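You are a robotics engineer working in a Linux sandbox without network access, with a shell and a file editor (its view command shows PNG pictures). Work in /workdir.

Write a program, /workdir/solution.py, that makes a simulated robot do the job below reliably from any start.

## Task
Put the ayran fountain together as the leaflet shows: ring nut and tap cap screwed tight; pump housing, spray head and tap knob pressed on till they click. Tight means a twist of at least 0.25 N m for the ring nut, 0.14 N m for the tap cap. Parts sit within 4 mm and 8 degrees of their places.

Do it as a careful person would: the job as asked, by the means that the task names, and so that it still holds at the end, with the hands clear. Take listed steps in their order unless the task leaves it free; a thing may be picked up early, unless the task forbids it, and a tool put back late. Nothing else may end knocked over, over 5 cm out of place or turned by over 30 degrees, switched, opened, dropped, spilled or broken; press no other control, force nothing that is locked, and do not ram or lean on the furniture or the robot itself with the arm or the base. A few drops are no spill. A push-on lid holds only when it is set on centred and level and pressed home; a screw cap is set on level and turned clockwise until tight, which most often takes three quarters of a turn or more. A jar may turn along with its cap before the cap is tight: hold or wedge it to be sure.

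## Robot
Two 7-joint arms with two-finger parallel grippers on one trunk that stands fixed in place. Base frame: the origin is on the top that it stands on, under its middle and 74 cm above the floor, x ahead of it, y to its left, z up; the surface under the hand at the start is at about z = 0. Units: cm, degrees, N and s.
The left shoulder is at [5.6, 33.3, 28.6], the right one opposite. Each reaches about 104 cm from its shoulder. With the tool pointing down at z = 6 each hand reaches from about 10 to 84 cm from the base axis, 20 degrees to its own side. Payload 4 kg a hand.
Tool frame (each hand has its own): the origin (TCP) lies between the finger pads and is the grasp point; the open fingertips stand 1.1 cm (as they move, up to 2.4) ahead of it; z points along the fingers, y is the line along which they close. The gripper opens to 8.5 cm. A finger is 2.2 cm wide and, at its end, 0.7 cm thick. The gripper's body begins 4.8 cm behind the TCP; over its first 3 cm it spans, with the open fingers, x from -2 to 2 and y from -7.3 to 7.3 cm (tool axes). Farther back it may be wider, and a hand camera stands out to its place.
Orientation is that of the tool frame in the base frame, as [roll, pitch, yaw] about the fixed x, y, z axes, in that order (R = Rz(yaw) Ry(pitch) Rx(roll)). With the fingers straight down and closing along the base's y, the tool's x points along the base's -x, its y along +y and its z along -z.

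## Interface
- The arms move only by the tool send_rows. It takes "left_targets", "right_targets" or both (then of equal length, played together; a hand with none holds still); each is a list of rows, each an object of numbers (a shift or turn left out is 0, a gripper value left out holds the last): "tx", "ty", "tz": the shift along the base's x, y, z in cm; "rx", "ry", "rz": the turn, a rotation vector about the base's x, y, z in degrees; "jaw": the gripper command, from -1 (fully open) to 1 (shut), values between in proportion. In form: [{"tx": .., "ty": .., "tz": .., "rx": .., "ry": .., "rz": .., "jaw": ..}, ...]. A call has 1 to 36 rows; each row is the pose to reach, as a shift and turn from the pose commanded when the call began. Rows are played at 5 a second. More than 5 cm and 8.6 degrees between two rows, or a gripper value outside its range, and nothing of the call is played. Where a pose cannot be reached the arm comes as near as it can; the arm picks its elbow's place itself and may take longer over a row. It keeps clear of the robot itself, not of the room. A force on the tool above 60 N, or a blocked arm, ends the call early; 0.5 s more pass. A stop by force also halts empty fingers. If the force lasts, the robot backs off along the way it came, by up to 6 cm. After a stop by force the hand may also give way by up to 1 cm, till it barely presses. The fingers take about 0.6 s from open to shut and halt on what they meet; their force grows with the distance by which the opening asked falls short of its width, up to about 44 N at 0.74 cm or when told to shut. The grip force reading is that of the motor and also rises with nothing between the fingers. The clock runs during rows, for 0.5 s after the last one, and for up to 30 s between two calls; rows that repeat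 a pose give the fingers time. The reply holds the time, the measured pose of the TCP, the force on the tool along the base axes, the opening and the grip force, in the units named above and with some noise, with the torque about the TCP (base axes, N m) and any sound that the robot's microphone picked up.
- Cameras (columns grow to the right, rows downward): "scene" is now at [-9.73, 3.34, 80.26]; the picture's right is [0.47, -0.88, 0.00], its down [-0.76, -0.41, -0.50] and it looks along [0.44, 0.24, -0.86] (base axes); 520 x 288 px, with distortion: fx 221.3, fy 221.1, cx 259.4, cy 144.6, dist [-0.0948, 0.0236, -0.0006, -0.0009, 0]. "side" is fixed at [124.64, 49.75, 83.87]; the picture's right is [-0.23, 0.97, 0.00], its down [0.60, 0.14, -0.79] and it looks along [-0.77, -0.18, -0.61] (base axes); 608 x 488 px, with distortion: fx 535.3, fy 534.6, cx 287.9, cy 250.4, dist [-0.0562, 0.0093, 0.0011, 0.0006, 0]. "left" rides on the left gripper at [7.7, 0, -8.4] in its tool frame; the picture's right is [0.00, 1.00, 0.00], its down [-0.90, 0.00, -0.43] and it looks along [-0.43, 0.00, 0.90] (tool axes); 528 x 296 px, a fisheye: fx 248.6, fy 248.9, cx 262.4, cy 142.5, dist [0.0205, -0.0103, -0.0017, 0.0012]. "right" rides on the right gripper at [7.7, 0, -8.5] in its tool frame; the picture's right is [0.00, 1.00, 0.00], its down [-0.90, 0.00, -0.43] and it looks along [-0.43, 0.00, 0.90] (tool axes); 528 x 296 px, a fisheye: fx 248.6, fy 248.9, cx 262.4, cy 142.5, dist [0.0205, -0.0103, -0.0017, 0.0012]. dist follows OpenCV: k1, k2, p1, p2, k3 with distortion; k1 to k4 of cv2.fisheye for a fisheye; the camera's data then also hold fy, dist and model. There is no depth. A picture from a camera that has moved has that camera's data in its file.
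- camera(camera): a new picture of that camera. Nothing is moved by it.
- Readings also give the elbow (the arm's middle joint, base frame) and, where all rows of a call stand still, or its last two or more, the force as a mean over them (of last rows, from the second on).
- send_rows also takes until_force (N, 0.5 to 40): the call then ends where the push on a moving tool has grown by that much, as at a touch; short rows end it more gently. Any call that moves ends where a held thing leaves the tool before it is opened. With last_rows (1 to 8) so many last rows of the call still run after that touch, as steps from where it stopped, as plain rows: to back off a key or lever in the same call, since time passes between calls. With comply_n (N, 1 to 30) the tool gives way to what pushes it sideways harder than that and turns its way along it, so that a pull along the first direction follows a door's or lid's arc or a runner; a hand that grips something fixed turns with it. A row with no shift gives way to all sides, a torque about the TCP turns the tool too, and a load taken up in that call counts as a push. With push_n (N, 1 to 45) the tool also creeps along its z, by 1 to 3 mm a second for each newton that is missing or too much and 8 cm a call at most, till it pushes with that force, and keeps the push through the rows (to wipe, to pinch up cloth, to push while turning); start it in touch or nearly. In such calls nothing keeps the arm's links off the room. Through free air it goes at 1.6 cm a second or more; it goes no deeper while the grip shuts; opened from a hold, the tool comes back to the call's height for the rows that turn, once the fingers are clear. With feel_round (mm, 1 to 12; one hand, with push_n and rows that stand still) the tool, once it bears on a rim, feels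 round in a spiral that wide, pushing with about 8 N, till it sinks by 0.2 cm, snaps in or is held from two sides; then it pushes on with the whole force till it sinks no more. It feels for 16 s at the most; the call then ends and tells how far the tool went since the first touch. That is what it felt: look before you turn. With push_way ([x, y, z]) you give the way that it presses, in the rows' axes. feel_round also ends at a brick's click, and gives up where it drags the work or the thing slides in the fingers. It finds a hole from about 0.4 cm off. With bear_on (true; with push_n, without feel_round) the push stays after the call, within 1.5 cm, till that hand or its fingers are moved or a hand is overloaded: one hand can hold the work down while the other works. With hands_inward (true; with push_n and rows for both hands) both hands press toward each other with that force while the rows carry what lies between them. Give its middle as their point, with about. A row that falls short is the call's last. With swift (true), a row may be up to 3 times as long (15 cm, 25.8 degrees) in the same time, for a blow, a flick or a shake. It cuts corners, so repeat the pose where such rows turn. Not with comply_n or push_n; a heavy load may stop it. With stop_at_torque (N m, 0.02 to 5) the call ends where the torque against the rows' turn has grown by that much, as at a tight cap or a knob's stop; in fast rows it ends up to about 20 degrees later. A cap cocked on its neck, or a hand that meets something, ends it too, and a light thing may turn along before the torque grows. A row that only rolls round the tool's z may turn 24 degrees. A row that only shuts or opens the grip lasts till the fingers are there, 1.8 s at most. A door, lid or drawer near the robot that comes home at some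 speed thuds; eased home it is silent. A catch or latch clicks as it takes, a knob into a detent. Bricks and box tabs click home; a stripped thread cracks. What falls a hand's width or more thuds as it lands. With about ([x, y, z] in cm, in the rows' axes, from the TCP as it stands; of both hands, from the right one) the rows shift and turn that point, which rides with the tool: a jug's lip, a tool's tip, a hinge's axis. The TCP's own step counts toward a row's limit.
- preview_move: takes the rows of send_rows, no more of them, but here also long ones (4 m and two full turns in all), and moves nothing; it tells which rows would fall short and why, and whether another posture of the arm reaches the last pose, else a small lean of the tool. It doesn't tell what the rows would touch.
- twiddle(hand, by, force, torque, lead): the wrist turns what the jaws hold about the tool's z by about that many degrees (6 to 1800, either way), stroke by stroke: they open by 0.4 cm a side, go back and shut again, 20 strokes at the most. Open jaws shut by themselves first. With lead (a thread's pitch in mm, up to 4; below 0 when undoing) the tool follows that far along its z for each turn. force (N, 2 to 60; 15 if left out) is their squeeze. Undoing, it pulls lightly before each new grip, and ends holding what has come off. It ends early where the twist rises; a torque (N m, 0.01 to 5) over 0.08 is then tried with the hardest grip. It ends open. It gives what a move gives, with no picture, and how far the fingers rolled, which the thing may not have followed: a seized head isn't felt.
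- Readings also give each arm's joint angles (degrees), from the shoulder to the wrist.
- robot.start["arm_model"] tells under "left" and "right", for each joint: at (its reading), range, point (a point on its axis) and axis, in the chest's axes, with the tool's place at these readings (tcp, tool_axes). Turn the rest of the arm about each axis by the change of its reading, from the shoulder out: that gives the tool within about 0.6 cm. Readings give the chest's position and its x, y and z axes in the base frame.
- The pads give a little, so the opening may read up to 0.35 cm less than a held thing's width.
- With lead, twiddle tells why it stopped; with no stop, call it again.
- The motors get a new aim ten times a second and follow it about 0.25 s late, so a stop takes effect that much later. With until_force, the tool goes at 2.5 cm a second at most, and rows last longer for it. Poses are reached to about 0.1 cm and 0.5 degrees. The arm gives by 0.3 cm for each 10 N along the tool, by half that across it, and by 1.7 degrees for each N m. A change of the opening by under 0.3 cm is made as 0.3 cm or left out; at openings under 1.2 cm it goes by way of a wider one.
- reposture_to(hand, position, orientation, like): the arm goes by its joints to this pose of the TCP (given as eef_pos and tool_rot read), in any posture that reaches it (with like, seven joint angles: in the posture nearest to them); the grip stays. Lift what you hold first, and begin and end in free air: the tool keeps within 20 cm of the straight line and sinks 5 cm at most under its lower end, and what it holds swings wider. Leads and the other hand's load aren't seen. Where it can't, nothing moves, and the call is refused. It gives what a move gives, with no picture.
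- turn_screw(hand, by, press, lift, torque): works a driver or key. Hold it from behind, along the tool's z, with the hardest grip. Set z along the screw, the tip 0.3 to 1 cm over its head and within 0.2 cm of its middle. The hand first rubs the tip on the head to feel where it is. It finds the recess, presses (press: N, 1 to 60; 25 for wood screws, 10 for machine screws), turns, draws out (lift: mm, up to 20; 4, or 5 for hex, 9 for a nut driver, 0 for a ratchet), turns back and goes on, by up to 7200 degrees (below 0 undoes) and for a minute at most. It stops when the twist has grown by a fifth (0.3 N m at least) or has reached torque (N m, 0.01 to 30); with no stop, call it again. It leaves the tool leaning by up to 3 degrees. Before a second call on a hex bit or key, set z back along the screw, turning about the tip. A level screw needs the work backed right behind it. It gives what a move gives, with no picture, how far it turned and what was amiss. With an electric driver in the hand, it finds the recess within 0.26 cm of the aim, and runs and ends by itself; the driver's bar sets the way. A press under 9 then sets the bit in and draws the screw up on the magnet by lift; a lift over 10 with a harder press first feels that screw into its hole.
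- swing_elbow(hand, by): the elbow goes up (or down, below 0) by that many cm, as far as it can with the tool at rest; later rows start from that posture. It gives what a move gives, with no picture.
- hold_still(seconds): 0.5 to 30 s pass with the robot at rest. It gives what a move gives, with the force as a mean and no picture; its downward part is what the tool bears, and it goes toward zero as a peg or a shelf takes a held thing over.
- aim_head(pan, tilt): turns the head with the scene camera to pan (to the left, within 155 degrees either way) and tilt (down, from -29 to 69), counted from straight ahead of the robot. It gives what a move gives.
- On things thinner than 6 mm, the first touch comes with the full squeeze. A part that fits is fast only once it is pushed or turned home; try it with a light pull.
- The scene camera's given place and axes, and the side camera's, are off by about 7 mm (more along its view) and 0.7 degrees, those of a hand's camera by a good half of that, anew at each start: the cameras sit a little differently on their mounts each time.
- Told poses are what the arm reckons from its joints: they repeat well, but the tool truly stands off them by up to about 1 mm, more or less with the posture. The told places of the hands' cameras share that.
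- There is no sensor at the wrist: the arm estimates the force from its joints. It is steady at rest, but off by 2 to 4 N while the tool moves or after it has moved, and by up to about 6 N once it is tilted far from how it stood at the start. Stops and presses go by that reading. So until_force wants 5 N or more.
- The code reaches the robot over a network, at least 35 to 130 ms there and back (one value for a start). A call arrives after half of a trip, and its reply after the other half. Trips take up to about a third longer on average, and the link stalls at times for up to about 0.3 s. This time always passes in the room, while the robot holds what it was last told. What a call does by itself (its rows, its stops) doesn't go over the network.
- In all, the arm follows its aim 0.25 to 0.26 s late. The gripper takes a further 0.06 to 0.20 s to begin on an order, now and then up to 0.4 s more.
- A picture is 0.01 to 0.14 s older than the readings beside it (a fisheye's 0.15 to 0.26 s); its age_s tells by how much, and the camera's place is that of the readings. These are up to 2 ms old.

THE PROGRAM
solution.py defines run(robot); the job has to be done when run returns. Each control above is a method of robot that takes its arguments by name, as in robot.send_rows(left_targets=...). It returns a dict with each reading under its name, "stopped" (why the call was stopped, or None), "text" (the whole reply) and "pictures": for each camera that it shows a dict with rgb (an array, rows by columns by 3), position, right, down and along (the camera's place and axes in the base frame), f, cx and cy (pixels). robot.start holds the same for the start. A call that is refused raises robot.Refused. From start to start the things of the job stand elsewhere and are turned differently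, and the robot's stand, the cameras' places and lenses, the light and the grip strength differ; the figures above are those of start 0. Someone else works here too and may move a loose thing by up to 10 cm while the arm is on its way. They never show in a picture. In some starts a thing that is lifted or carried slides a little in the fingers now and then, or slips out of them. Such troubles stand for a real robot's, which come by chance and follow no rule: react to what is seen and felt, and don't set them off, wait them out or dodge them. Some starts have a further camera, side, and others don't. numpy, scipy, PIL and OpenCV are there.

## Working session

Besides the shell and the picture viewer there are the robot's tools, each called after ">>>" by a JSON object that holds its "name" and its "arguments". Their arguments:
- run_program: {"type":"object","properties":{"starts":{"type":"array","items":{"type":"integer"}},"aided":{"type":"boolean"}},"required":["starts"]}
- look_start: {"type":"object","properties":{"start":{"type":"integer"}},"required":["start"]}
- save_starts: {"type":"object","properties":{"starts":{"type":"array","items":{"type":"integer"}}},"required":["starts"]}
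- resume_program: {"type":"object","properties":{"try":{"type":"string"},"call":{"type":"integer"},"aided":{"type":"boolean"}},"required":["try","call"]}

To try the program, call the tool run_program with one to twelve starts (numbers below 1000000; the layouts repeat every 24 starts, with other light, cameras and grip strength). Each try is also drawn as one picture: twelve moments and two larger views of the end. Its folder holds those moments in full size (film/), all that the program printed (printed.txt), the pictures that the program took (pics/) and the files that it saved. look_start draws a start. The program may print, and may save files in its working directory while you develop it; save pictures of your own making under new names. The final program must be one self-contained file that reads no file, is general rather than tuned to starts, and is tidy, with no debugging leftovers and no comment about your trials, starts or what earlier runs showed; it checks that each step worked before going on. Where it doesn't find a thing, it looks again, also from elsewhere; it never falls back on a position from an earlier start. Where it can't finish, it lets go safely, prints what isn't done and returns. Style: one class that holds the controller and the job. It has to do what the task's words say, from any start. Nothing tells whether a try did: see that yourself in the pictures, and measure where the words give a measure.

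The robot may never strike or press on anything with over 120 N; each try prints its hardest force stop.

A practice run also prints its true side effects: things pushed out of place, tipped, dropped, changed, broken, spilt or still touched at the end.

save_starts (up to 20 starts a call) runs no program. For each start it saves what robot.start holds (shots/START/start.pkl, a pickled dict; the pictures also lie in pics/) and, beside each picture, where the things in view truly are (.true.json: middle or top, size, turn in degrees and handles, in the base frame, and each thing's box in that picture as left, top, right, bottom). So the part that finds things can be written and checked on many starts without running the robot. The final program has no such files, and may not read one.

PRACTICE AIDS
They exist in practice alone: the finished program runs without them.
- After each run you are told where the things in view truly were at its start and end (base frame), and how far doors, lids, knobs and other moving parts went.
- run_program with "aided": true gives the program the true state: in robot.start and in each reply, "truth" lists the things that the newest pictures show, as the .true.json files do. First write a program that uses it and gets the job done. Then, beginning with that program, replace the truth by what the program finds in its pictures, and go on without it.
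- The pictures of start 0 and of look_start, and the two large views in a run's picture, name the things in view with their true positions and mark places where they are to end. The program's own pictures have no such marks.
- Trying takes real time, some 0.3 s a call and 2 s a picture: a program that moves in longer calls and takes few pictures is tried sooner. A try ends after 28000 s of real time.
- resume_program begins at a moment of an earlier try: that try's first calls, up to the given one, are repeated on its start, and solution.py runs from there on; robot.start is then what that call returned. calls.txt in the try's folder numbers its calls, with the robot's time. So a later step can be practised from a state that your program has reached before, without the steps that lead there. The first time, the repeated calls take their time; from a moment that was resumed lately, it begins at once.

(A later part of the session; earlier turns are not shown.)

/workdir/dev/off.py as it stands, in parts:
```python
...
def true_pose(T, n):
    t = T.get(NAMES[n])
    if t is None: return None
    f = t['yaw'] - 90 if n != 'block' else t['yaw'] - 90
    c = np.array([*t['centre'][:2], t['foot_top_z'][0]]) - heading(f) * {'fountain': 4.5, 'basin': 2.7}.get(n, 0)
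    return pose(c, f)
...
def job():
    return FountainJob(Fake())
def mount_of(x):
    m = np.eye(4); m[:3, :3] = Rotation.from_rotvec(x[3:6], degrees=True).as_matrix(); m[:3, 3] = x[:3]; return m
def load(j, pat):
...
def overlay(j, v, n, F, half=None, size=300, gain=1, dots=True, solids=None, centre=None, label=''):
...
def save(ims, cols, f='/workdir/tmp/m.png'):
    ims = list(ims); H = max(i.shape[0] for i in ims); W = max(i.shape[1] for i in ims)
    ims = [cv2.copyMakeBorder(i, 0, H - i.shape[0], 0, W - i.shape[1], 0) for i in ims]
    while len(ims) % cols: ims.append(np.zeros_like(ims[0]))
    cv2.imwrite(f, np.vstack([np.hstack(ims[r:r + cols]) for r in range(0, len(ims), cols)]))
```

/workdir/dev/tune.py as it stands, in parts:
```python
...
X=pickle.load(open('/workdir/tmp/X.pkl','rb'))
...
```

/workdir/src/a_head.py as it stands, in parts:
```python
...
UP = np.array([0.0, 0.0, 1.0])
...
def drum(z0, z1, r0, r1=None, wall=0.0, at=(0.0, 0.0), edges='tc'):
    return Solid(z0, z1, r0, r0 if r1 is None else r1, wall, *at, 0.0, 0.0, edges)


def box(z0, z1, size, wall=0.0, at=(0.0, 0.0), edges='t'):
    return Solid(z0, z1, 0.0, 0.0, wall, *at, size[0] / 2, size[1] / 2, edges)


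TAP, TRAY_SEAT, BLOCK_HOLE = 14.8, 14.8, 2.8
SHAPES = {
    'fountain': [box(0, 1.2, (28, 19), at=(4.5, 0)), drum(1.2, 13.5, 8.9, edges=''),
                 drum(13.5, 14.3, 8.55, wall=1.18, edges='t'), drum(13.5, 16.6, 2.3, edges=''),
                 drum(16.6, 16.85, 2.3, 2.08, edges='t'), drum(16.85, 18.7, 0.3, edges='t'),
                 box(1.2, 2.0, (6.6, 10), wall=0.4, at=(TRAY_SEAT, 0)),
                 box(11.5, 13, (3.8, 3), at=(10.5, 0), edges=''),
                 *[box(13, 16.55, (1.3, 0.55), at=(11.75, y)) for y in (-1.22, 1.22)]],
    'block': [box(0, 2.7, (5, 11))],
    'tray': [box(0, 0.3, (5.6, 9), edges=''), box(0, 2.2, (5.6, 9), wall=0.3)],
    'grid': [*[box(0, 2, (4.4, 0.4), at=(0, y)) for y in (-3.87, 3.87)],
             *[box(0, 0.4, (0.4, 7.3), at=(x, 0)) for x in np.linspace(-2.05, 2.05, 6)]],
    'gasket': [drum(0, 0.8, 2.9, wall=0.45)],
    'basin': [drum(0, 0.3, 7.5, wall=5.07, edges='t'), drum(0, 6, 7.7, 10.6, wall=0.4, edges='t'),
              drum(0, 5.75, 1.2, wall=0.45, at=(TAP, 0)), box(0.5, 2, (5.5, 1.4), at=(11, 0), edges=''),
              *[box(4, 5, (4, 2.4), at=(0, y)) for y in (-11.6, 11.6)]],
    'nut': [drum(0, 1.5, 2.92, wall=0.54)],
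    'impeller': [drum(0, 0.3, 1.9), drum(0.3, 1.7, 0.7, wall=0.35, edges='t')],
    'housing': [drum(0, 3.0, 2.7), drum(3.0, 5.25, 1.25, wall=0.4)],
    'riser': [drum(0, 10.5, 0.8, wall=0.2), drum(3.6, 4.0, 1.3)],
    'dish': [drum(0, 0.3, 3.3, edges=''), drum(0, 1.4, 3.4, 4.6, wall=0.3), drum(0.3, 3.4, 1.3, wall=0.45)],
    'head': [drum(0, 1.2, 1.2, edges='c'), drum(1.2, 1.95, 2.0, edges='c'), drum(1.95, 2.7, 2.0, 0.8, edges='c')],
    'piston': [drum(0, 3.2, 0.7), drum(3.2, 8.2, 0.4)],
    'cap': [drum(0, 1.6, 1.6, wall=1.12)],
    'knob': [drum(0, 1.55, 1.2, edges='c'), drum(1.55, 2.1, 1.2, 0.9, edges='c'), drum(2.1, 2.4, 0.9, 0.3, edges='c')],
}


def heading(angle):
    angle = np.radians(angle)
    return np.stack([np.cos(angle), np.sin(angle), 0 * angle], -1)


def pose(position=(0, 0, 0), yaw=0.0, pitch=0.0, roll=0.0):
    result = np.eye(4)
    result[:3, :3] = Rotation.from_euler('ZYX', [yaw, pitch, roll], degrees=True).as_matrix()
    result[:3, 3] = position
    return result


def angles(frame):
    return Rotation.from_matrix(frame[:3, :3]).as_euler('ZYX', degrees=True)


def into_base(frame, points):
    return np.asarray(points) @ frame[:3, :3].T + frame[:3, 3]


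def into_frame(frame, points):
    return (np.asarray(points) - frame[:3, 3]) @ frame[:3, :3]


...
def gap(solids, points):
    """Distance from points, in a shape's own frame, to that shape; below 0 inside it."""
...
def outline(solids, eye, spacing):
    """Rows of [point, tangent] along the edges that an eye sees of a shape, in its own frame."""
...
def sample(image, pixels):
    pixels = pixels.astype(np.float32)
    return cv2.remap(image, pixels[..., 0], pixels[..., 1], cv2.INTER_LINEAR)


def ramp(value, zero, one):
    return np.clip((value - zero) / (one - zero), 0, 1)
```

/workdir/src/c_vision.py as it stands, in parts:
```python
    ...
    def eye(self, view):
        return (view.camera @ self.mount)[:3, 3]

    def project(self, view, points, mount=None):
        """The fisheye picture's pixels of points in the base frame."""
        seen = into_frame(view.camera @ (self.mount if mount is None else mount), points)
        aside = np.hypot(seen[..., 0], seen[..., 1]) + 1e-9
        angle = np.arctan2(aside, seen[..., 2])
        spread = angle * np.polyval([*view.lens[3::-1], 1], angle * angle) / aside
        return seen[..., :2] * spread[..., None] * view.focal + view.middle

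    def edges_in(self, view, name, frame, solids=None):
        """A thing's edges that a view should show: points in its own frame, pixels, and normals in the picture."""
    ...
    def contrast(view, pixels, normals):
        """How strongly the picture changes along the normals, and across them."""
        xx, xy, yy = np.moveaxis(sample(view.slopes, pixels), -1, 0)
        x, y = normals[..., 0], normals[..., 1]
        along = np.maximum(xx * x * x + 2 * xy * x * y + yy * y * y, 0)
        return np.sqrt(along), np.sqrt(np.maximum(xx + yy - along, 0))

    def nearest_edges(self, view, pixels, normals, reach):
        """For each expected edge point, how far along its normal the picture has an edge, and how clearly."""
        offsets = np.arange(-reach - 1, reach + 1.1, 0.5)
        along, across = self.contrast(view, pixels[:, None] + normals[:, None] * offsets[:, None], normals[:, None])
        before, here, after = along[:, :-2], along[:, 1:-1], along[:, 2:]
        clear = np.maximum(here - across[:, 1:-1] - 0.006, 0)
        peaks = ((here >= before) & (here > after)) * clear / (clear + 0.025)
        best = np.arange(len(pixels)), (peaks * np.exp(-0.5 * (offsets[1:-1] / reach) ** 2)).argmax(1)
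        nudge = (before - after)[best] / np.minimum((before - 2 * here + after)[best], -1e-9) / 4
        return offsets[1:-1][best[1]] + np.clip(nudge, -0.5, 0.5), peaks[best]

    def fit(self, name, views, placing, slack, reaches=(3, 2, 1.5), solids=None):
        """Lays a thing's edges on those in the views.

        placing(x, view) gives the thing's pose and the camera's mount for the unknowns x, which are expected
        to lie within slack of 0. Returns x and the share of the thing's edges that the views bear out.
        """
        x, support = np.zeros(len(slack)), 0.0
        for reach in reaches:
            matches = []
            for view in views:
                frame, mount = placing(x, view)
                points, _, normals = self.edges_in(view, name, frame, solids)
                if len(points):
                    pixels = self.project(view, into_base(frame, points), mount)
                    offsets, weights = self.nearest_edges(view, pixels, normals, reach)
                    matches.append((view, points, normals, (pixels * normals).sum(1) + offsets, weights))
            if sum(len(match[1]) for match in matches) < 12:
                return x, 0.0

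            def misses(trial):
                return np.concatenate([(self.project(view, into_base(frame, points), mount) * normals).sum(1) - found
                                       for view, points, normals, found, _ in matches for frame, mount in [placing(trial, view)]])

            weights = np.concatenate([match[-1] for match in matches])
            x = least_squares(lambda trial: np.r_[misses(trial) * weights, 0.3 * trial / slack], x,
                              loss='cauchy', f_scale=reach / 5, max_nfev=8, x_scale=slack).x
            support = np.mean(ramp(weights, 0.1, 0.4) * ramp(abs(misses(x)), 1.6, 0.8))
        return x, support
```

```bash
cd /workdir/src; python - <<'E'
s=open('a_head.py').read()
a=s.index("TAP, TRAY_SEAT"); b=s.index("def heading")
s=s[:a]+'''TAP, TRAY_SEAT, BLOCK_HOLE = 14.8, 14.8, 2.8
SHAPES = {
    'fountain': [box(0, 1.2, (28, 19), at=(4.5, 0)), box(1.2, 2.0, (6.6, 10), wall=0.4, at=(TRAY_SEAT, 0), edges=''),
                 box(11.5, 13, (3.8, 3), at=(10.5, 0), edges=''), box(13, 16.55, (1.3, 3), at=(11.75, 0), edges=''),
                 drum(1.2, 13.2, 8.9, edges=''), drum(13.2, 13.6, 7.36, edges='t'), drum(13.2, 14.25, 8.57, wall=1.21, edges='t'),
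                 drum(13.5, 16.6, 2.3, edges=''), drum(16.6, 16.85, 2.3, 2.1, edges='t'), drum(16.85, 18.7, 0.3, edges='')],
    'block': [box(0, 2.7, (5, 11))],
    'tray': [box(0, 0.3, (5.6, 9), edges=''), box(0, 2.2, (5.6, 9), wall=0.3)],
    'grid': [*[box(0, 0.4, (0.4, 7.3), at=(x, 0)) for x in np.linspace(-2.05, 2.05, 6)],
             *[box(0, 2, (4.4, 0.4), at=(0, y)) for y in (-3.87, 3.87)]],
    'gasket': [drum(0, 0.75, 2.88, wall=0.43)],
    'basin': [drum(0, 0.15, 7.5, wall=5.05, edges='t'), box(0.5, 2, (5.5, 1.4), at=(11, 0), edges=''),
              *[box(4, 5, (4, 2.4), at=(0, y)) for y in (-11.6, 11.6)],
              drum(0, 5.7, 1.2, wall=0.47, at=(TAP, 0)), drum(0, 6, 7.7, 10.58, wall=0.4, edges='t')],
    'nut': [drum(0, 1.45, 2.9, wall=0.51)],
    'impeller': [drum(0, 0.3, 1.9), drum(0.3, 1.65, 0.72, wall=0.42, edges='t')],
    'housing': [drum(0, 3.0, 2.7), drum(3.0, 5.25, 1.25, wall=0.42)],
    'riser': [drum(3.6, 4.0, 1.3), drum(0, 10.5, 0.8, wall=0.2)],
    'dish': [drum(0, 0.3, 3.3, edges='t'), drum(0, 1.4, 3.4, 4.58, wall=0.3), drum(0.3, 3.35, 1.3, wall=0.48)],
    'head': [drum(0, 1.2, 1.2, edges='c'), drum(1.2, 1.95, 2.0, edges='c'), drum(1.95, 2.7, 2.0, 0.8, edges='c')],
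    'piston': [drum(0, 3.2, 0.7), drum(3.2, 8.2, 0.4)],
    'cap': [drum(0, 1.55, 1.59, wall=1.13)],
    'knob': [drum(0, 1.55, 1.2, edges='c'), drum(1.55, 2.1, 1.2, 0.9, edges='c'), drum(2.1, 2.4, 0.9, 0.3, edges='c')],
}
# After how many degrees a thing looks the same again, and the step in which its turn is searched for.
TURNS = {'fountain': (360, 3), 'basin': (360, 4), 'block': (180, 6), 'tray': (180, 6), 'grid': (180, 6)}

# A thing seen from above: a ring of its colour at a height, from "hole" to "inner", and none of it beyond "outer".
Blot = namedtuple('Blot', 'colour height hole inner outer')
BLOTS = {
    'fountain': Blot('dark', 14.2, 7.4, 8.5, 9.0), 'basin': Blot('copper', 4.0, 0, 9.0, 11.5),
    'block': Blot('wood', 2.0, 0, 2.6, 6.2), 'tray': Blot('blue', 1.2, 0, 2.8, 5.3),
    'dish': Blot('copper', 1.0, 0, 4.0, 5.0), 'gasket': Blot('red', 0.4, 2.3, 3.0, 3.3),
    'impeller': Blot('blue', 0.5, 0, 1.7, 2.3), 'housing': Blot('white', 2.8, 0, 2.3, 3.6),
    'head': Blot('gold', 1.7, 0, 1.8, 2.4), 'cap': Blot('gold', 1.0, 0, 1.5, 2.0),
    'nut': Blot('dark', 0.75, 2.2, 3.0, 3.4), 'knob': Blot('dark', 1.2, 0, 1.1, 1.7),
    'grid': Blot('striped', 0.4, 0, 2.2, 4.9),
}
HUES = {'red': (4, 14), 'copper': (45, 8), 'wood': (62, 6), 'gold': (84, 12), 'blue': (225, 20)}
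CELL = 0.4
TABLE = np.stack(np.meshgrid(np.arange(-6, 66, CELL), np.arange(-46, 100, CELL), [0.0]), -1)[:, :, 0]


'''+s[b:]
open('a_head.py','w').write(s)
s=open('c_vision.py').read()
s=s.replace("np.polyval([*view.lens[3::-1], 1], angle * angle)","np.polyval([*view.lens[3::-1], 1], np.minimum(angle, 1.3) ** 2)")
s=s.replace('''    def nearest_edges(self, view, pixels, normals, reach):''','''    def best_shift(self, view, pixels, normals, roam):
        """The shift, of up to roam pixels, that lays expected edges best on the picture's, and how well."""
        steps = np.linspace(-roam, roam, 2 * min(int(roam), 12) + 1)
        shifts = np.stack(np.meshgrid(steps, steps), -1).reshape(-1, 2)
        along, across = self.contrast(view, pixels[:, None] + shifts, normals[:, None])
        clear = np.maximum(along - across - 0.006, 0)
        scores = (clear / (clear + 0.04)).sum(0) / (len(pixels) + 10) * (1 - 0.1 * (shifts ** 2).sum(1) / roam ** 2)
        return shifts[scores.argmax()], scores.max()

    def nearest_edges(self, view, pixels, normals, reach):''')
a=s.index("    def fit(")
s=s[:a]+'''    def fit(self, name, views, placing, slack, roam=0.0, solids=None):
        """Lays a thing's edges on those in the views, which may be off by roam cm at first.

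        placing(x, view) gives the thing's pose and the camera's mount for the unknowns x, which are expected
        to lie within slack of 0. Returns x and the share of the thing's edges that the views bear out.
        """
        x, slack, support = np.zeros(len(slack)), np.array(slack, float), 0.0
        for reach in (3.0, 2.5, 1.5, 1.5):
            matches = []
            for view in views:
                frame, mount = placing(x, view)
                points, _, normals = self.edges_in(view, name, frame, solids)
                if len(points) < 8:
                    continue
                pixels = self.project(view, into_base(frame, points), mount)
                if roam:
                    scale = view.focal[0] / np.linalg.norm(self.eye(view) - into_base(frame, points.mean(0)))
                    pixels += self.best_shift(view, pixels, normals, roam * scale)[0]
                offsets, weights = self.nearest_edges(view, pixels, normals, reach)
                matches.append((view, points, normals, (pixels * normals).sum(1) + offsets, weights))
            if not matches:
                return x, 0.0

            def misses(trial):
                return np.concatenate([(self.project(view, into_base(frame, points), mount) * normals).sum(1) - found
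                                       for view, points, normals, found, _ in matches for frame, mount in [placing(trial, view)]])

            weights = np.concatenate([match[-1] for match in matches])
            x = least_squares(lambda trial: np.r_[misses(trial) * weights, 0.3 * trial / slack], x, x_scale=slack,
                              loss='soft_l1' if roam else 'cauchy', f_scale=reach / 4, max_nfev=10).x
            support, roam = np.mean(ramp(weights, 0.1, 0.4) * ramp(abs(misses(x)), 1.6, 0.8)), 0.0
        return x, support

    def settle(self, name, frame, views, roam=1.0, solids=None):
        """Where, near this pose and at its height, a thing stands in the views, and how well they bear it out."""
        def moved(x):
            return pose([x[0], x[1], 0]) @ frame @ pose(yaw=x[2] * (name in TURNS))
        x, support = self.fit(name, views, lambda x, view: (moved(x), self.mount), (2, 2, 10), roam, solids)
        return moved(x), support

    def calibrate(self, views):
        """Finds how the camera sits on the hand, and the fountain's place, from views all round the fountain."""
        fountain, mount = self.things['fountain'], self.mount

        def placing(x, view=None):
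            return fountain @ pose([x[0], x[1], 0], x[2]), mount @ pose(x[3:6], *x[6:])
        x, support = self.fit('fountain', views, placing, (2, 2, 5, 0.5, 0.5, 0.5, 0.5, 0.5, 0.5), roam=1.6)
        self.things['fountain'], self.mount = placing(x)
        return support

'''
open('c_vision.py','w').write(s)
E
cat > d_find.py <<'E'
    # ------------------------------------------------------------------ finding things

    def learn_table_colour(self, views):
        points = TABLE[40:-50:5, 45:-55:5]
        lights = np.vstack([sample(view.light, pixels)[sample(view.free, pixels) > 0.9]
                            for view in views for pixels in [self.project(view, points)]])
        self.table = np.median(lights, 0)

    def likeness(self, view, colour):
        """How much each pixel looks like a colour, from 0 to 1."""
        light = view.light - self.table
        value, red, yellow = light.max(2), light[..., 0] - light[..., 1], light[..., 1] - light[..., 2]
        chroma = np.hypot(red, yellow)
        if colour in HUES:
            hue, leeway = HUES[colour]
            off = abs((np.degrees(np.arctan2(yellow, red)) - hue + 180) % 360 - 180)
            return ramp(chroma, 0.15, 0.33) * ramp(off, leeway + 6, leeway)
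        if colour == 'striped':
            busy = cv2.blur(np.sqrt(view.slopes[..., 0] + view.slopes[..., 2]), (3, 3))
            return ramp(chroma, 0.3, 0.15) * ramp(cv2.morphologyEx(busy, cv2.MORPH_OPEN, np.ones((9, 9))), 0.012, 0.04)
        return ramp(chroma, 0.35, 0.2) * (ramp(value, 0.2, 0.55) if colour == 'white' else ramp(value, 0.15, -0.6))

    def spots(self, name, views):
        """Places on the table that have a thing's colour and size, the likeliest first, with their scores."""
        blot = BLOTS[name]
        reach = int((blot.outer + 1.2) / CELL)
        radius = CELL * np.hypot(*np.mgrid[-reach:reach + 1, -reach:reach + 1])
        inside = (radius >= blot.hole) & (radius <= blot.inner)
        around = (radius < blot.hole - 0.4) | ((radius >= blot.outer) & (radius <= blot.outer + 1.2))
        total, weight = 0.0, 0.0
        for view in views:
            points = TABLE + blot.height * UP
            pixels, rays = self.project(view, points), self.eye(view) - points
            free = sample(view.free, pixels)
            match = sample(self.likeness(view, blot.colour), pixels) * free
            (seen_in, seen_around), (hits_in, hits_around) = (
                [cv2.filter2D(image, -1, mask / mask.sum()) for mask in (inside, around)] for image in (free, match))
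            worth = (seen_in > 0.6) * (seen_around > 0.3) * (rays[..., 2] / np.linalg.norm(rays, axis=-1)) ** 6
            total += worth * (hits_in / (seen_in + 0.02) - hits_around / (seen_around + 0.02))
            weight += worth
        scores = total / (weight + 0.02)
        peaks = np.argwhere((scores == cv2.dilate(scores, np.ones((9, 9)))) & (scores > 0.12))
        return sorted(((TABLE[row, column], scores[row, column]) for row, column in peaks), key=lambda spot: -spot[1])

    def best_views(self, name, frame, views, count):
        """The views that show most of a thing, and from near."""
        def worth(view):
            ray = self.eye(view) - frame[:3, 3]
            edges = outline(SHAPES[name], into_frame(frame, self.eye(view)), np.linalg.norm(ray) / 70)
            return len(self.edges_in(view, name, frame)[0]) / (len(edges) + 1) * (ray[2] / np.linalg.norm(ray)) ** 2
        rated = sorted(((worth(view), index) for index, view in enumerate(views)), reverse=True)
        return [views[index] for rating, index in rated[:count] if rating > 0.2]

    def search(self, name, views):
        """A thing's pose, if the views show it standing anywhere on the table."""
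        best, best_score, tried = None, 0.12, 0
        for spot, score in self.spots(name, views):
            if score < best_score or tried == 6:
                break
            if self.room(spot[None] + 0.5 * UP, skip=(name,)) < 0.7 * BLOTS[name].inner:
                continue
            shown = self.best_views(name, pose(spot), views, 3)
            if not shown:
                continue
            tried += 1
            turned = [pose(spot, yaw) for yaw in range(0, *TURNS.get(name, (1, 1)))]
            frame = max(turned, key=lambda frame: sum(
                self.best_shift(view, pixels, normals, view.focal[0] / np.linalg.norm(self.eye(view) - spot))[1]
                for view in shown[:2] for _, pixels, normals in [self.edges_in(view, name, frame)] if len(pixels)))
            frame, support = self.settle(name, frame, shown, roam=1.5)
            self.note('   cand', name, spot[:2].round(1), round(score, 2), round(support, 2))
            if support > 0.35 and score * support > best_score:
                best, best_score = frame, score * support
        return best

    def room(self, points, radii=0.0, skip=()):
        """The least distance between each set of spheres and the known things."""
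        nearest = np.full(points.shape[:-2], np.inf)
        for name, frame in self.things.items():
            if name not in skip:
                nearest = np.minimum(nearest, (gap(SHAPES[name], into_frame(frame, points)) - radii).min(-1))
        return nearest

    def note(self, *words):
        pass

E
cd ../dev; cat > ../tmp/a.py <<'E'
import sys; sys.path.insert(0,'/workdir/dev')
from tune import *
for s in map(int,sys.argv[1:]):
    j=job(); j.note=print
    V=load(j,f'018_start{s}/p*survey'); j.learn_table_colour(V); T=load(j,f'018_start{s}/p*cal')[0].d['truth']
    print('==',s)
    for n in BLOTS:
        t=time.time(); F=j.search(n,V); F0=true_pose(T,n)
        if F is None: print(n,'NOT FOUND'); continue
        j.things[n]=F
        print(n,(F[:3,3]-F0[:3,3]).round(2), ((angles(F)[0]-angles(F0)[0]+90)%TURNS[n][0]-90).round(1) if n in TURNS else '',round(time.time()-t,1))
        if n=='fountain':
            t=time.time(); sup=j.calibrate(load(j,f'018_start{s}/p*cal')); F=j.things[n]
            print('  cal',round(sup,2),j.mount[:3,3].round(2),Rotation.from_matrix(j.mount[:3,:3]).as_rotvec(degrees=True).round(2),'sift',X[s].round(2),(F[:3,3]-F0[:3,3]).round(2),round(time.time()-t,1))
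E
(python ../tmp/a.py 96 97 102 > ../tmp/o1.txt 2>&1 & python ../tmp/a.py 106 111 119 > ../tmp/o2.txt 2>&1; wait); cat ../tmp/o1.txt; grep -v cand ../tmp/o2.txt
```

```text
== 96
   cand fountain [25.2 26.4] 0.57 0.68
fountain [-0.24  0.49  0.  ] 0.4 1.8
  cal 0.85 [-0.12 -0.53 -0.1 ] [-0.15 -0.02  0.56] sift [ 0.03 -0.55  0.22 -0.13 -0.27  0.38] [-0.07  0.04  0.  ] 2.0
   cand basin [34.4 -4.4] 0.84 0.79
basin [0.03 0.21 0.  ] -0.4 1.5
   cand block [23.6 50. ] 0.79 0.91
block [-0.15 -0.01  0.  ] -0.6 0.4
   cand tray [50.  49.6] 0.95 0.7
tray [-0.27  0.07  0.  ] -0.5 0.5
   cand dish [23.2 63.6] 0.95 0.8
dish [-0.28  0.    0.  ]  0.4
   cand gasket [40.4 44. ] 0.84 0.85
gasket [-0.19  0.07  0.  ]  0.3
   cand impeller [33.6 63.6] 0.95 0.82
impeller [-0.18 -0.01  0.  ]  0.3
   cand housing [11.2 70. ] 0.61 0.29
   cand housing [ 4. 48.] 0.59 0.2
   cand housing [40.  71.2] 0.55 0.78
   cand housing [ 7.2 57.2] 0.52 0.28
   cand housing [13.2 78.4] 0.48 0.3
housing [-0.2  -0.07  0.  ]  0.7
   cand head [32.  70.8] 0.96 0.6
   cand head [51.6 71.2] 0.82 0.53
head [ 0.03 -0.01  0.  ]  0.4
   cand cap [52.  71.6] 0.89 0.95
cap [-0.21 -0.07  0.  ]  0.3
   cand nut [36. 54.] 0.6 0.81
nut [-0.27  0.04  0.  ]  0.3
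   cand knob [38.  78.4] 0.85 0.99
knob [-0.18  0.04  0.  ]  0.3
   cand grid [49.2 60.8] 0.83 0.86
grid [-0.02 -0.    0.  ] 0.1 0.9
== 97
   cand fountain [24.4 25.2] 0.49 0.46
fountain [ 0.07 -0.1   0.  ] 0.6 1.9
  cal 0.86 [ 0.12  0.25 -0.64] [-0.17 -0.06  0.08] sift [ 0.14  0.22 -0.54 -0.16 -0.2   0.08] [-0.09 -0.02  0.  ] 0.7
   cand basin [29.6 -5.6] 0.86 0.75
basin [-0.02 -0.02  0.  ] -0.1 1.5
   cand block [30.8 48.4] 0.71 0.96
block [-0.04 -0.07  0.  ] 0.6 0.4
   cand tray [48.4 44.8] 0.95 0.8
tray [-0.03  0.06  0.  ] -1.5 0.4
   cand dish [23.6 60.8] 0.96 0.83
dish [-0.02 -0.09  0.  ]  0.4
   cand gasket [39.2 41.2] 0.82 0.82
gasket [-0.17 -0.11  0.  ]  0.3
   cand impeller [34.4 63.6] 0.95 0.79
impeller [0.02 0.07 0.  ]  0.3
   cand housing [11.2 73.6] 0.61 0.27
   cand housing [10.8 50.4] 0.56 0.24
   cand housing [10.4 42.8] 0.48 0.27
   cand housing [11.2 60. ] 0.47 0.23
   cand housing [11.2 82. ] 0.47 0.21
   cand housing [40.  71.6] 0.45 0.76
housing [0.01 0.02 0.  ]  0.9
   cand head [32.  74.4] 0.92 0.64
   cand head [48.8 69.6] 0.66 0.51
head [ 0.09 -0.06  0.  ]  0.4
   cand cap [48.8 70. ] 0.84 0.92
cap [-0.02  0.03  0.  ]  0.3
   cand nut [39.2 54.8] 0.61 0.69
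nut [-0.14 -0.    0.  ]  0.3
   cand knob [49.6 78.8] 0.79 0.99
knob [-0.02  0.04  0.  ]  0.3
   cand grid [48.4 57.6] 0.69 0.72
   cand grid [47.6 60. ] 0.68 0.69
   cand grid [11.6 78.4] 0.65 0.33
   cand grid [39.2 55.6] 0.6 0.14
   cand grid [11.2 55.2] 0.6 0.36
   cand grid [ 9.2 45.2] 0.56 0.38
grid [ 0.18 -0.04  0.  ] -4.4 4.7
== 102
   cand fountain [26.4  2.8] 0.47 0.63
fountain [0.36 0.04 0.  ] 0.5 1.8
  cal 0.82 [-0.07  0.02  0.1 ] [-0.02  0.85  0.09] sift [ 0.02 -0.07 -0.21 -0.13  0.67 -0.24] [-0.11  0.09  0.  ] 1.6
   cand basin [ 26.  -24.4] 0.87 0.64
basin [-0.04  0.11  0.  ] -0.3 1.5
   cand block [ 7.6 16.4] 0.87 0.64
   cand block [ 8.  19.6] 0.75 0.4
block [0.25 0.17 0.  ] 1.3 0.5
   cand tray [39.6 20.8] 0.95 0.7
tray [-0.06  0.15  0.  ] 0.4 0.5
   cand dish [17.6 30.8] 0.96 0.72
dish [0.01 0.14 0.  ]  0.4
   cand gasket [29.6 23.6] 0.87 0.81
gasket [0.08 0.14 0.  ]  0.3
   cand impeller [22.4 42. ] 0.94 0.71
impeller [0.09 0.1  0.  ]  0.3
   cand housing [22. 50.] 0.64 0.63
housing [0.05 0.12 0.  ]  0.3
   cand head [ 6.4 42. ] 0.89 0.55
   cand head [41.2 49.6] 0.79 0.43
head [0.18 0.29 0.  ]  0.4
   cand cap [41.2 49.6] 0.94 0.84
cap [-0.04  0.02  0.  ]  0.3
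   cand nut [29.6 32.8] 0.58 0.77
nut [0.09 0.1  0.  ]  0.3
   cand knob [35.2 55.2] 0.83 0.89
knob [-0.02  0.07  0.  ]  0.3
   cand grid [-2.8 54.4] 0.62 0.34
   cand grid [40.8 34.4] 0.58 0.49
   cand grid [ 2. 92.] 0.57 0.22
   cand grid [0.  1.2] 0.48 0.3
   cand grid [40.4 40.4] 0.47 0.21
   cand grid [-6.  21.6] 0.39 0.22
grid [ 0.25 -0.41  0.  ] -0.0 4.0
== 106
fountain [-0.39 -0.08  0.  ] -0.1 1.8
  cal 0.84 [-0.15 -0.1  -0.3 ] [-0.2   0.84  0.2 ] sift [-0.09 -0.09 -0.13 -0.12  0.68  0.05] [-0.04 -0.1   0.  ] 2.1
basin [-0.09  0.07  0.  ] -0.5 1.5
block [ 0.01 -0.    0.  ] 0.2 0.5
tray [-0.12 -0.06  0.  ] 0.2 0.5
dish [-0.05  0.    0.  ]  0.4
gasket [-0.07  0.01  0.  ]  0.3
impeller [-0.09 -0.02  0.  ]  0.3
housing [-0.08  0.01  0.  ]  0.8
head [ 0.09 -0.06  0.  ]  0.4
cap [-0.12  0.01  0.  ]  0.3
nut [-0.15 -0.05  0.  ]  0.3
knob [-0.01 -0.1   0.  ]  0.3
grid [ 0.07 -0.03  0.  ] 0.7 3.4
== 111
fountain [-0.27  0.7   0.  ] 0.5 1.7
  cal 0.83 [0.13 0.56 0.5 ] [ 0.01  0.12 -0.25] sift [ 0.17  0.42  0.69 -0.09 -0.04 -0.2 ] [-0.08 -0.04  0.  ] 1.9
basin [-0.1  -0.06  0.  ] 0.2 1.4
block [-0.05 -0.01  0.  ] -0.6 0.4
tray [-0.12  0.17  0.  ] 0.6 0.5
dish [-0.02 -0.01  0.  ]  0.4
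gasket [-0.1  -0.07  0.  ]  0.3
impeller [-0.02  0.13  0.  ]  0.3
housing [-0.03  0.06  0.  ]  0.7
head [0.18 0.04 0.  ]  0.4
cap [-0.12  0.03  0.  ]  0.3
nut [-0.1   0.03  0.  ]  0.3
knob [-0.07  0.03  0.  ]  0.3
grid [-0.04  0.04  0.  ] 0.7 0.9
== 119
fountain [-0.04 -0.14  0.  ] 0.0 1.8
  cal 0.85 [ 0.01 -0.27  0.11] [ 0.    0.09 -0.12] sift [ 0.08 -0.36  0.29 -0.05  0.   -0.23] [0.03 0.03 0.  ] 1.3
basin [-0.   -0.03  0.  ] -0.3 1.6
block [ 0.03 -0.05  0.  ] 0.1 0.5
tray [ 0.13 -0.11  0.  ] -0.4 0.5
dish [0.04 0.02 0.  ]  0.4
gasket [-0.08  0.02  0.  ]  0.3
impeller [ 0.09 -0.06  0.  ]  0.3
housing [ 0.07 -0.05  0.  ]  0.6
head [ 0.3  -0.05  0.  ]  0.4
cap [ 0.06 -0.07  0.  ]  0.3
nut [ 0.01 -0.08  0.  ]  0.3
knob [ 0.09 -0.03  0.  ]  0.3
grid [ 0.04 -0.07  0.  ] -0.2 1.0
```

```bash
cd /workdir/dev; cat > ../tmp/a.py <<'E'
import sys; sys.path.insert(0,'/workdir/dev')
from tune import *
j=job(); ims=[]
M={}
for s in (96,119,106):
    j.things={}; j.mount=np.eye(4); C=load(j,f'018_start{s}/p*cal'); j.things['fountain']=true_pose(C[0].d['truth'],'fountain'); j.calibrate(C); M[s]=j.mount
    for n,p in (('head','head'),('knob','knob'),('tray','tray'),('grid','grid'),('piston','piston'),('riser','tube')):
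        V=load(j,f'018_start{s}/p*{p}-high')+load(j,f'018_start{s}/p*{p}-low')
        if not V: ims.append(np.zeros((300,300,3),np.uint8)); continue
        F0=true_pose(V[1].d['truth'],n); F,sup=j.settle(n,F0,V); print(s,n,(F-F0)[:2,3].round(2),round(sup,2))
        ims.append(overlay(j,V[1],n,F,gain=1.3))
save(ims,6)
E
python ../tmp/a.py
```

```text
96 head [-0.13  0.07] 0.9
96 knob [-0.2   0.08] 0.99
96 tray [-0.08  0.12] 0.81
96 grid [0.28 0.13] 0.74
96 piston [-0.11  0.07] 0.74
119 head [-0.04  0.04] 0.89
119 knob [-0.04  0.03] 0.98
119 tray [0.1  0.06] 0.87
119 grid [0.37 0.06] 0.73
119 piston [0.07 0.  ] 0.73
119 riser [0.07 0.02] 0.8
106 head [-0.11 -0.02] 0.84
106 knob [-0.11 -0.06] 0.98
106 tray [ 0.05 -0.01] 0.87
106 grid [0.31 0.02] 0.75
106 piston [ 0.02 -0.  ] 0.71
106 riser [-0.03  0.01] 0.76
```

View /workdir/tmp/m.png

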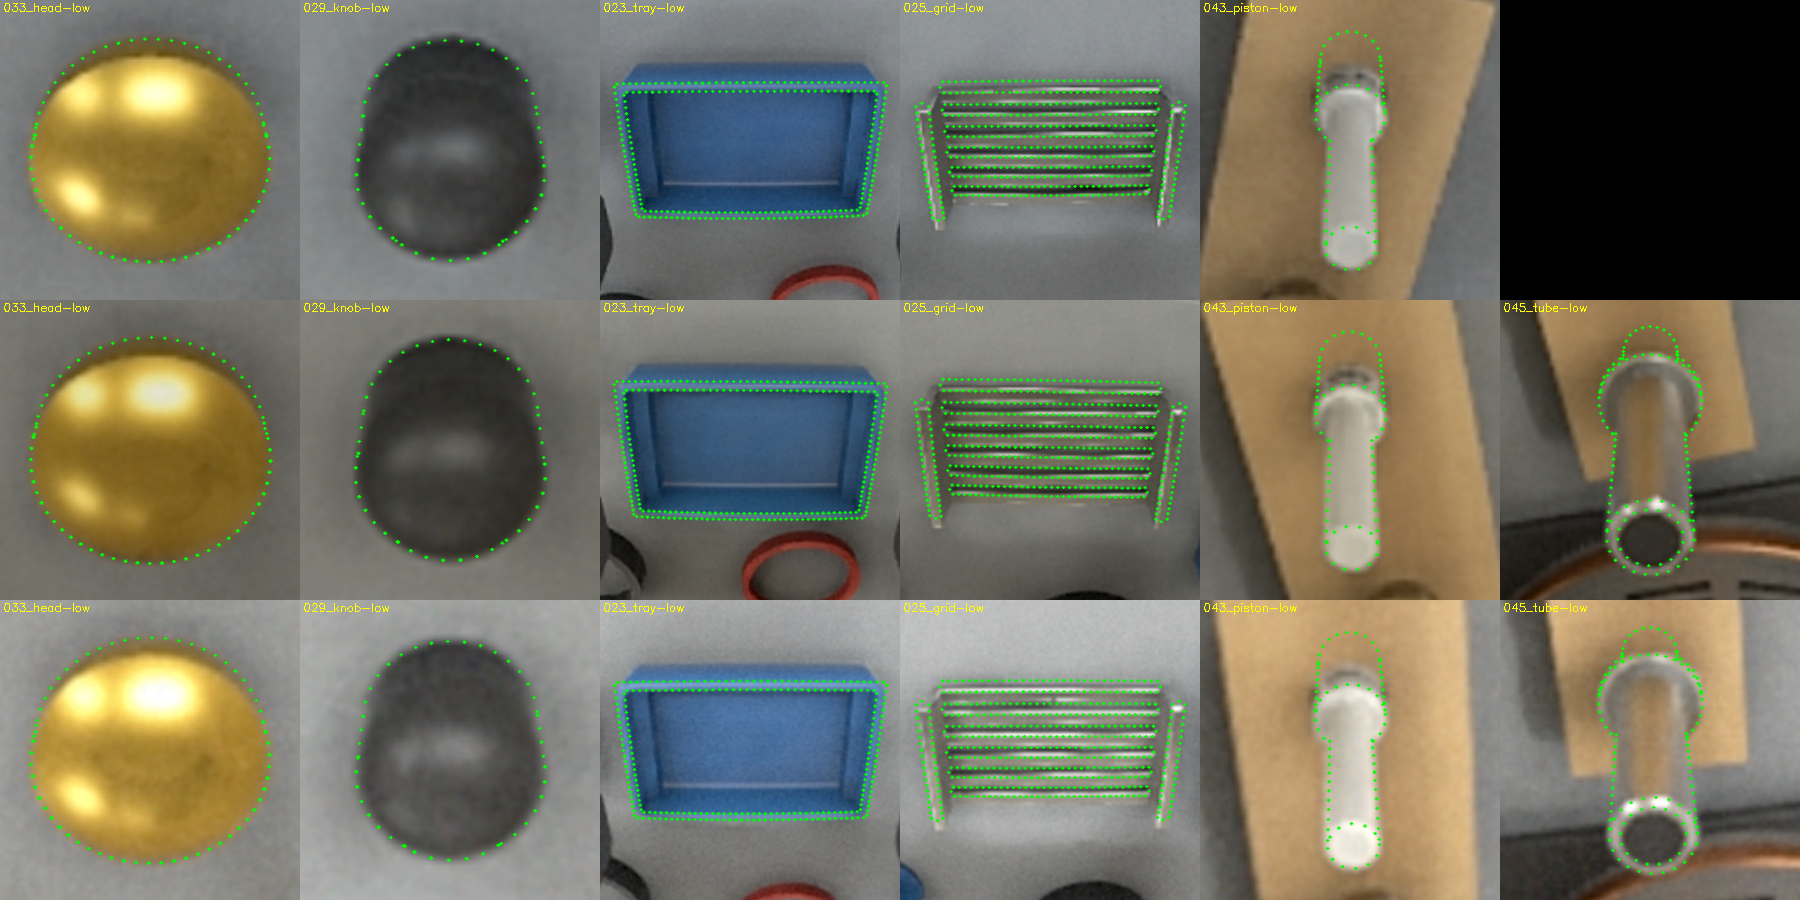

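```bash
cd /workdir/dev; cat > ../tmp/a.py <<'E'
import sys; sys.path.insert(0,'/workdir/dev')
from tune import *
j=job(); ims=[]
for s in X:
    j.mount=mount_of(X[s])
    v=load(j,f'018_start{s}/p*grid-low')[0]; F=true_pose(v.d['truth'],'grid')
    ims.append(overlay(j,v,'grid',F,size=450,dots=False))
j.mount=mount_of([0.24,-0.008,-0.096,0.088,-0.457,-0.188])
for p in ('005*/p010','005*/p011','005*/p012','005*/p014','015*/p001','004*/p019'):
    v=load(j,p)[0]; F=true_pose(v.d['truth'],'grid'); ims.append(overlay(j,v,'grid',F,size=450,dots=False))
save(ims,4)
E
python ../tmp/a.py
```

```text
(no output)
```

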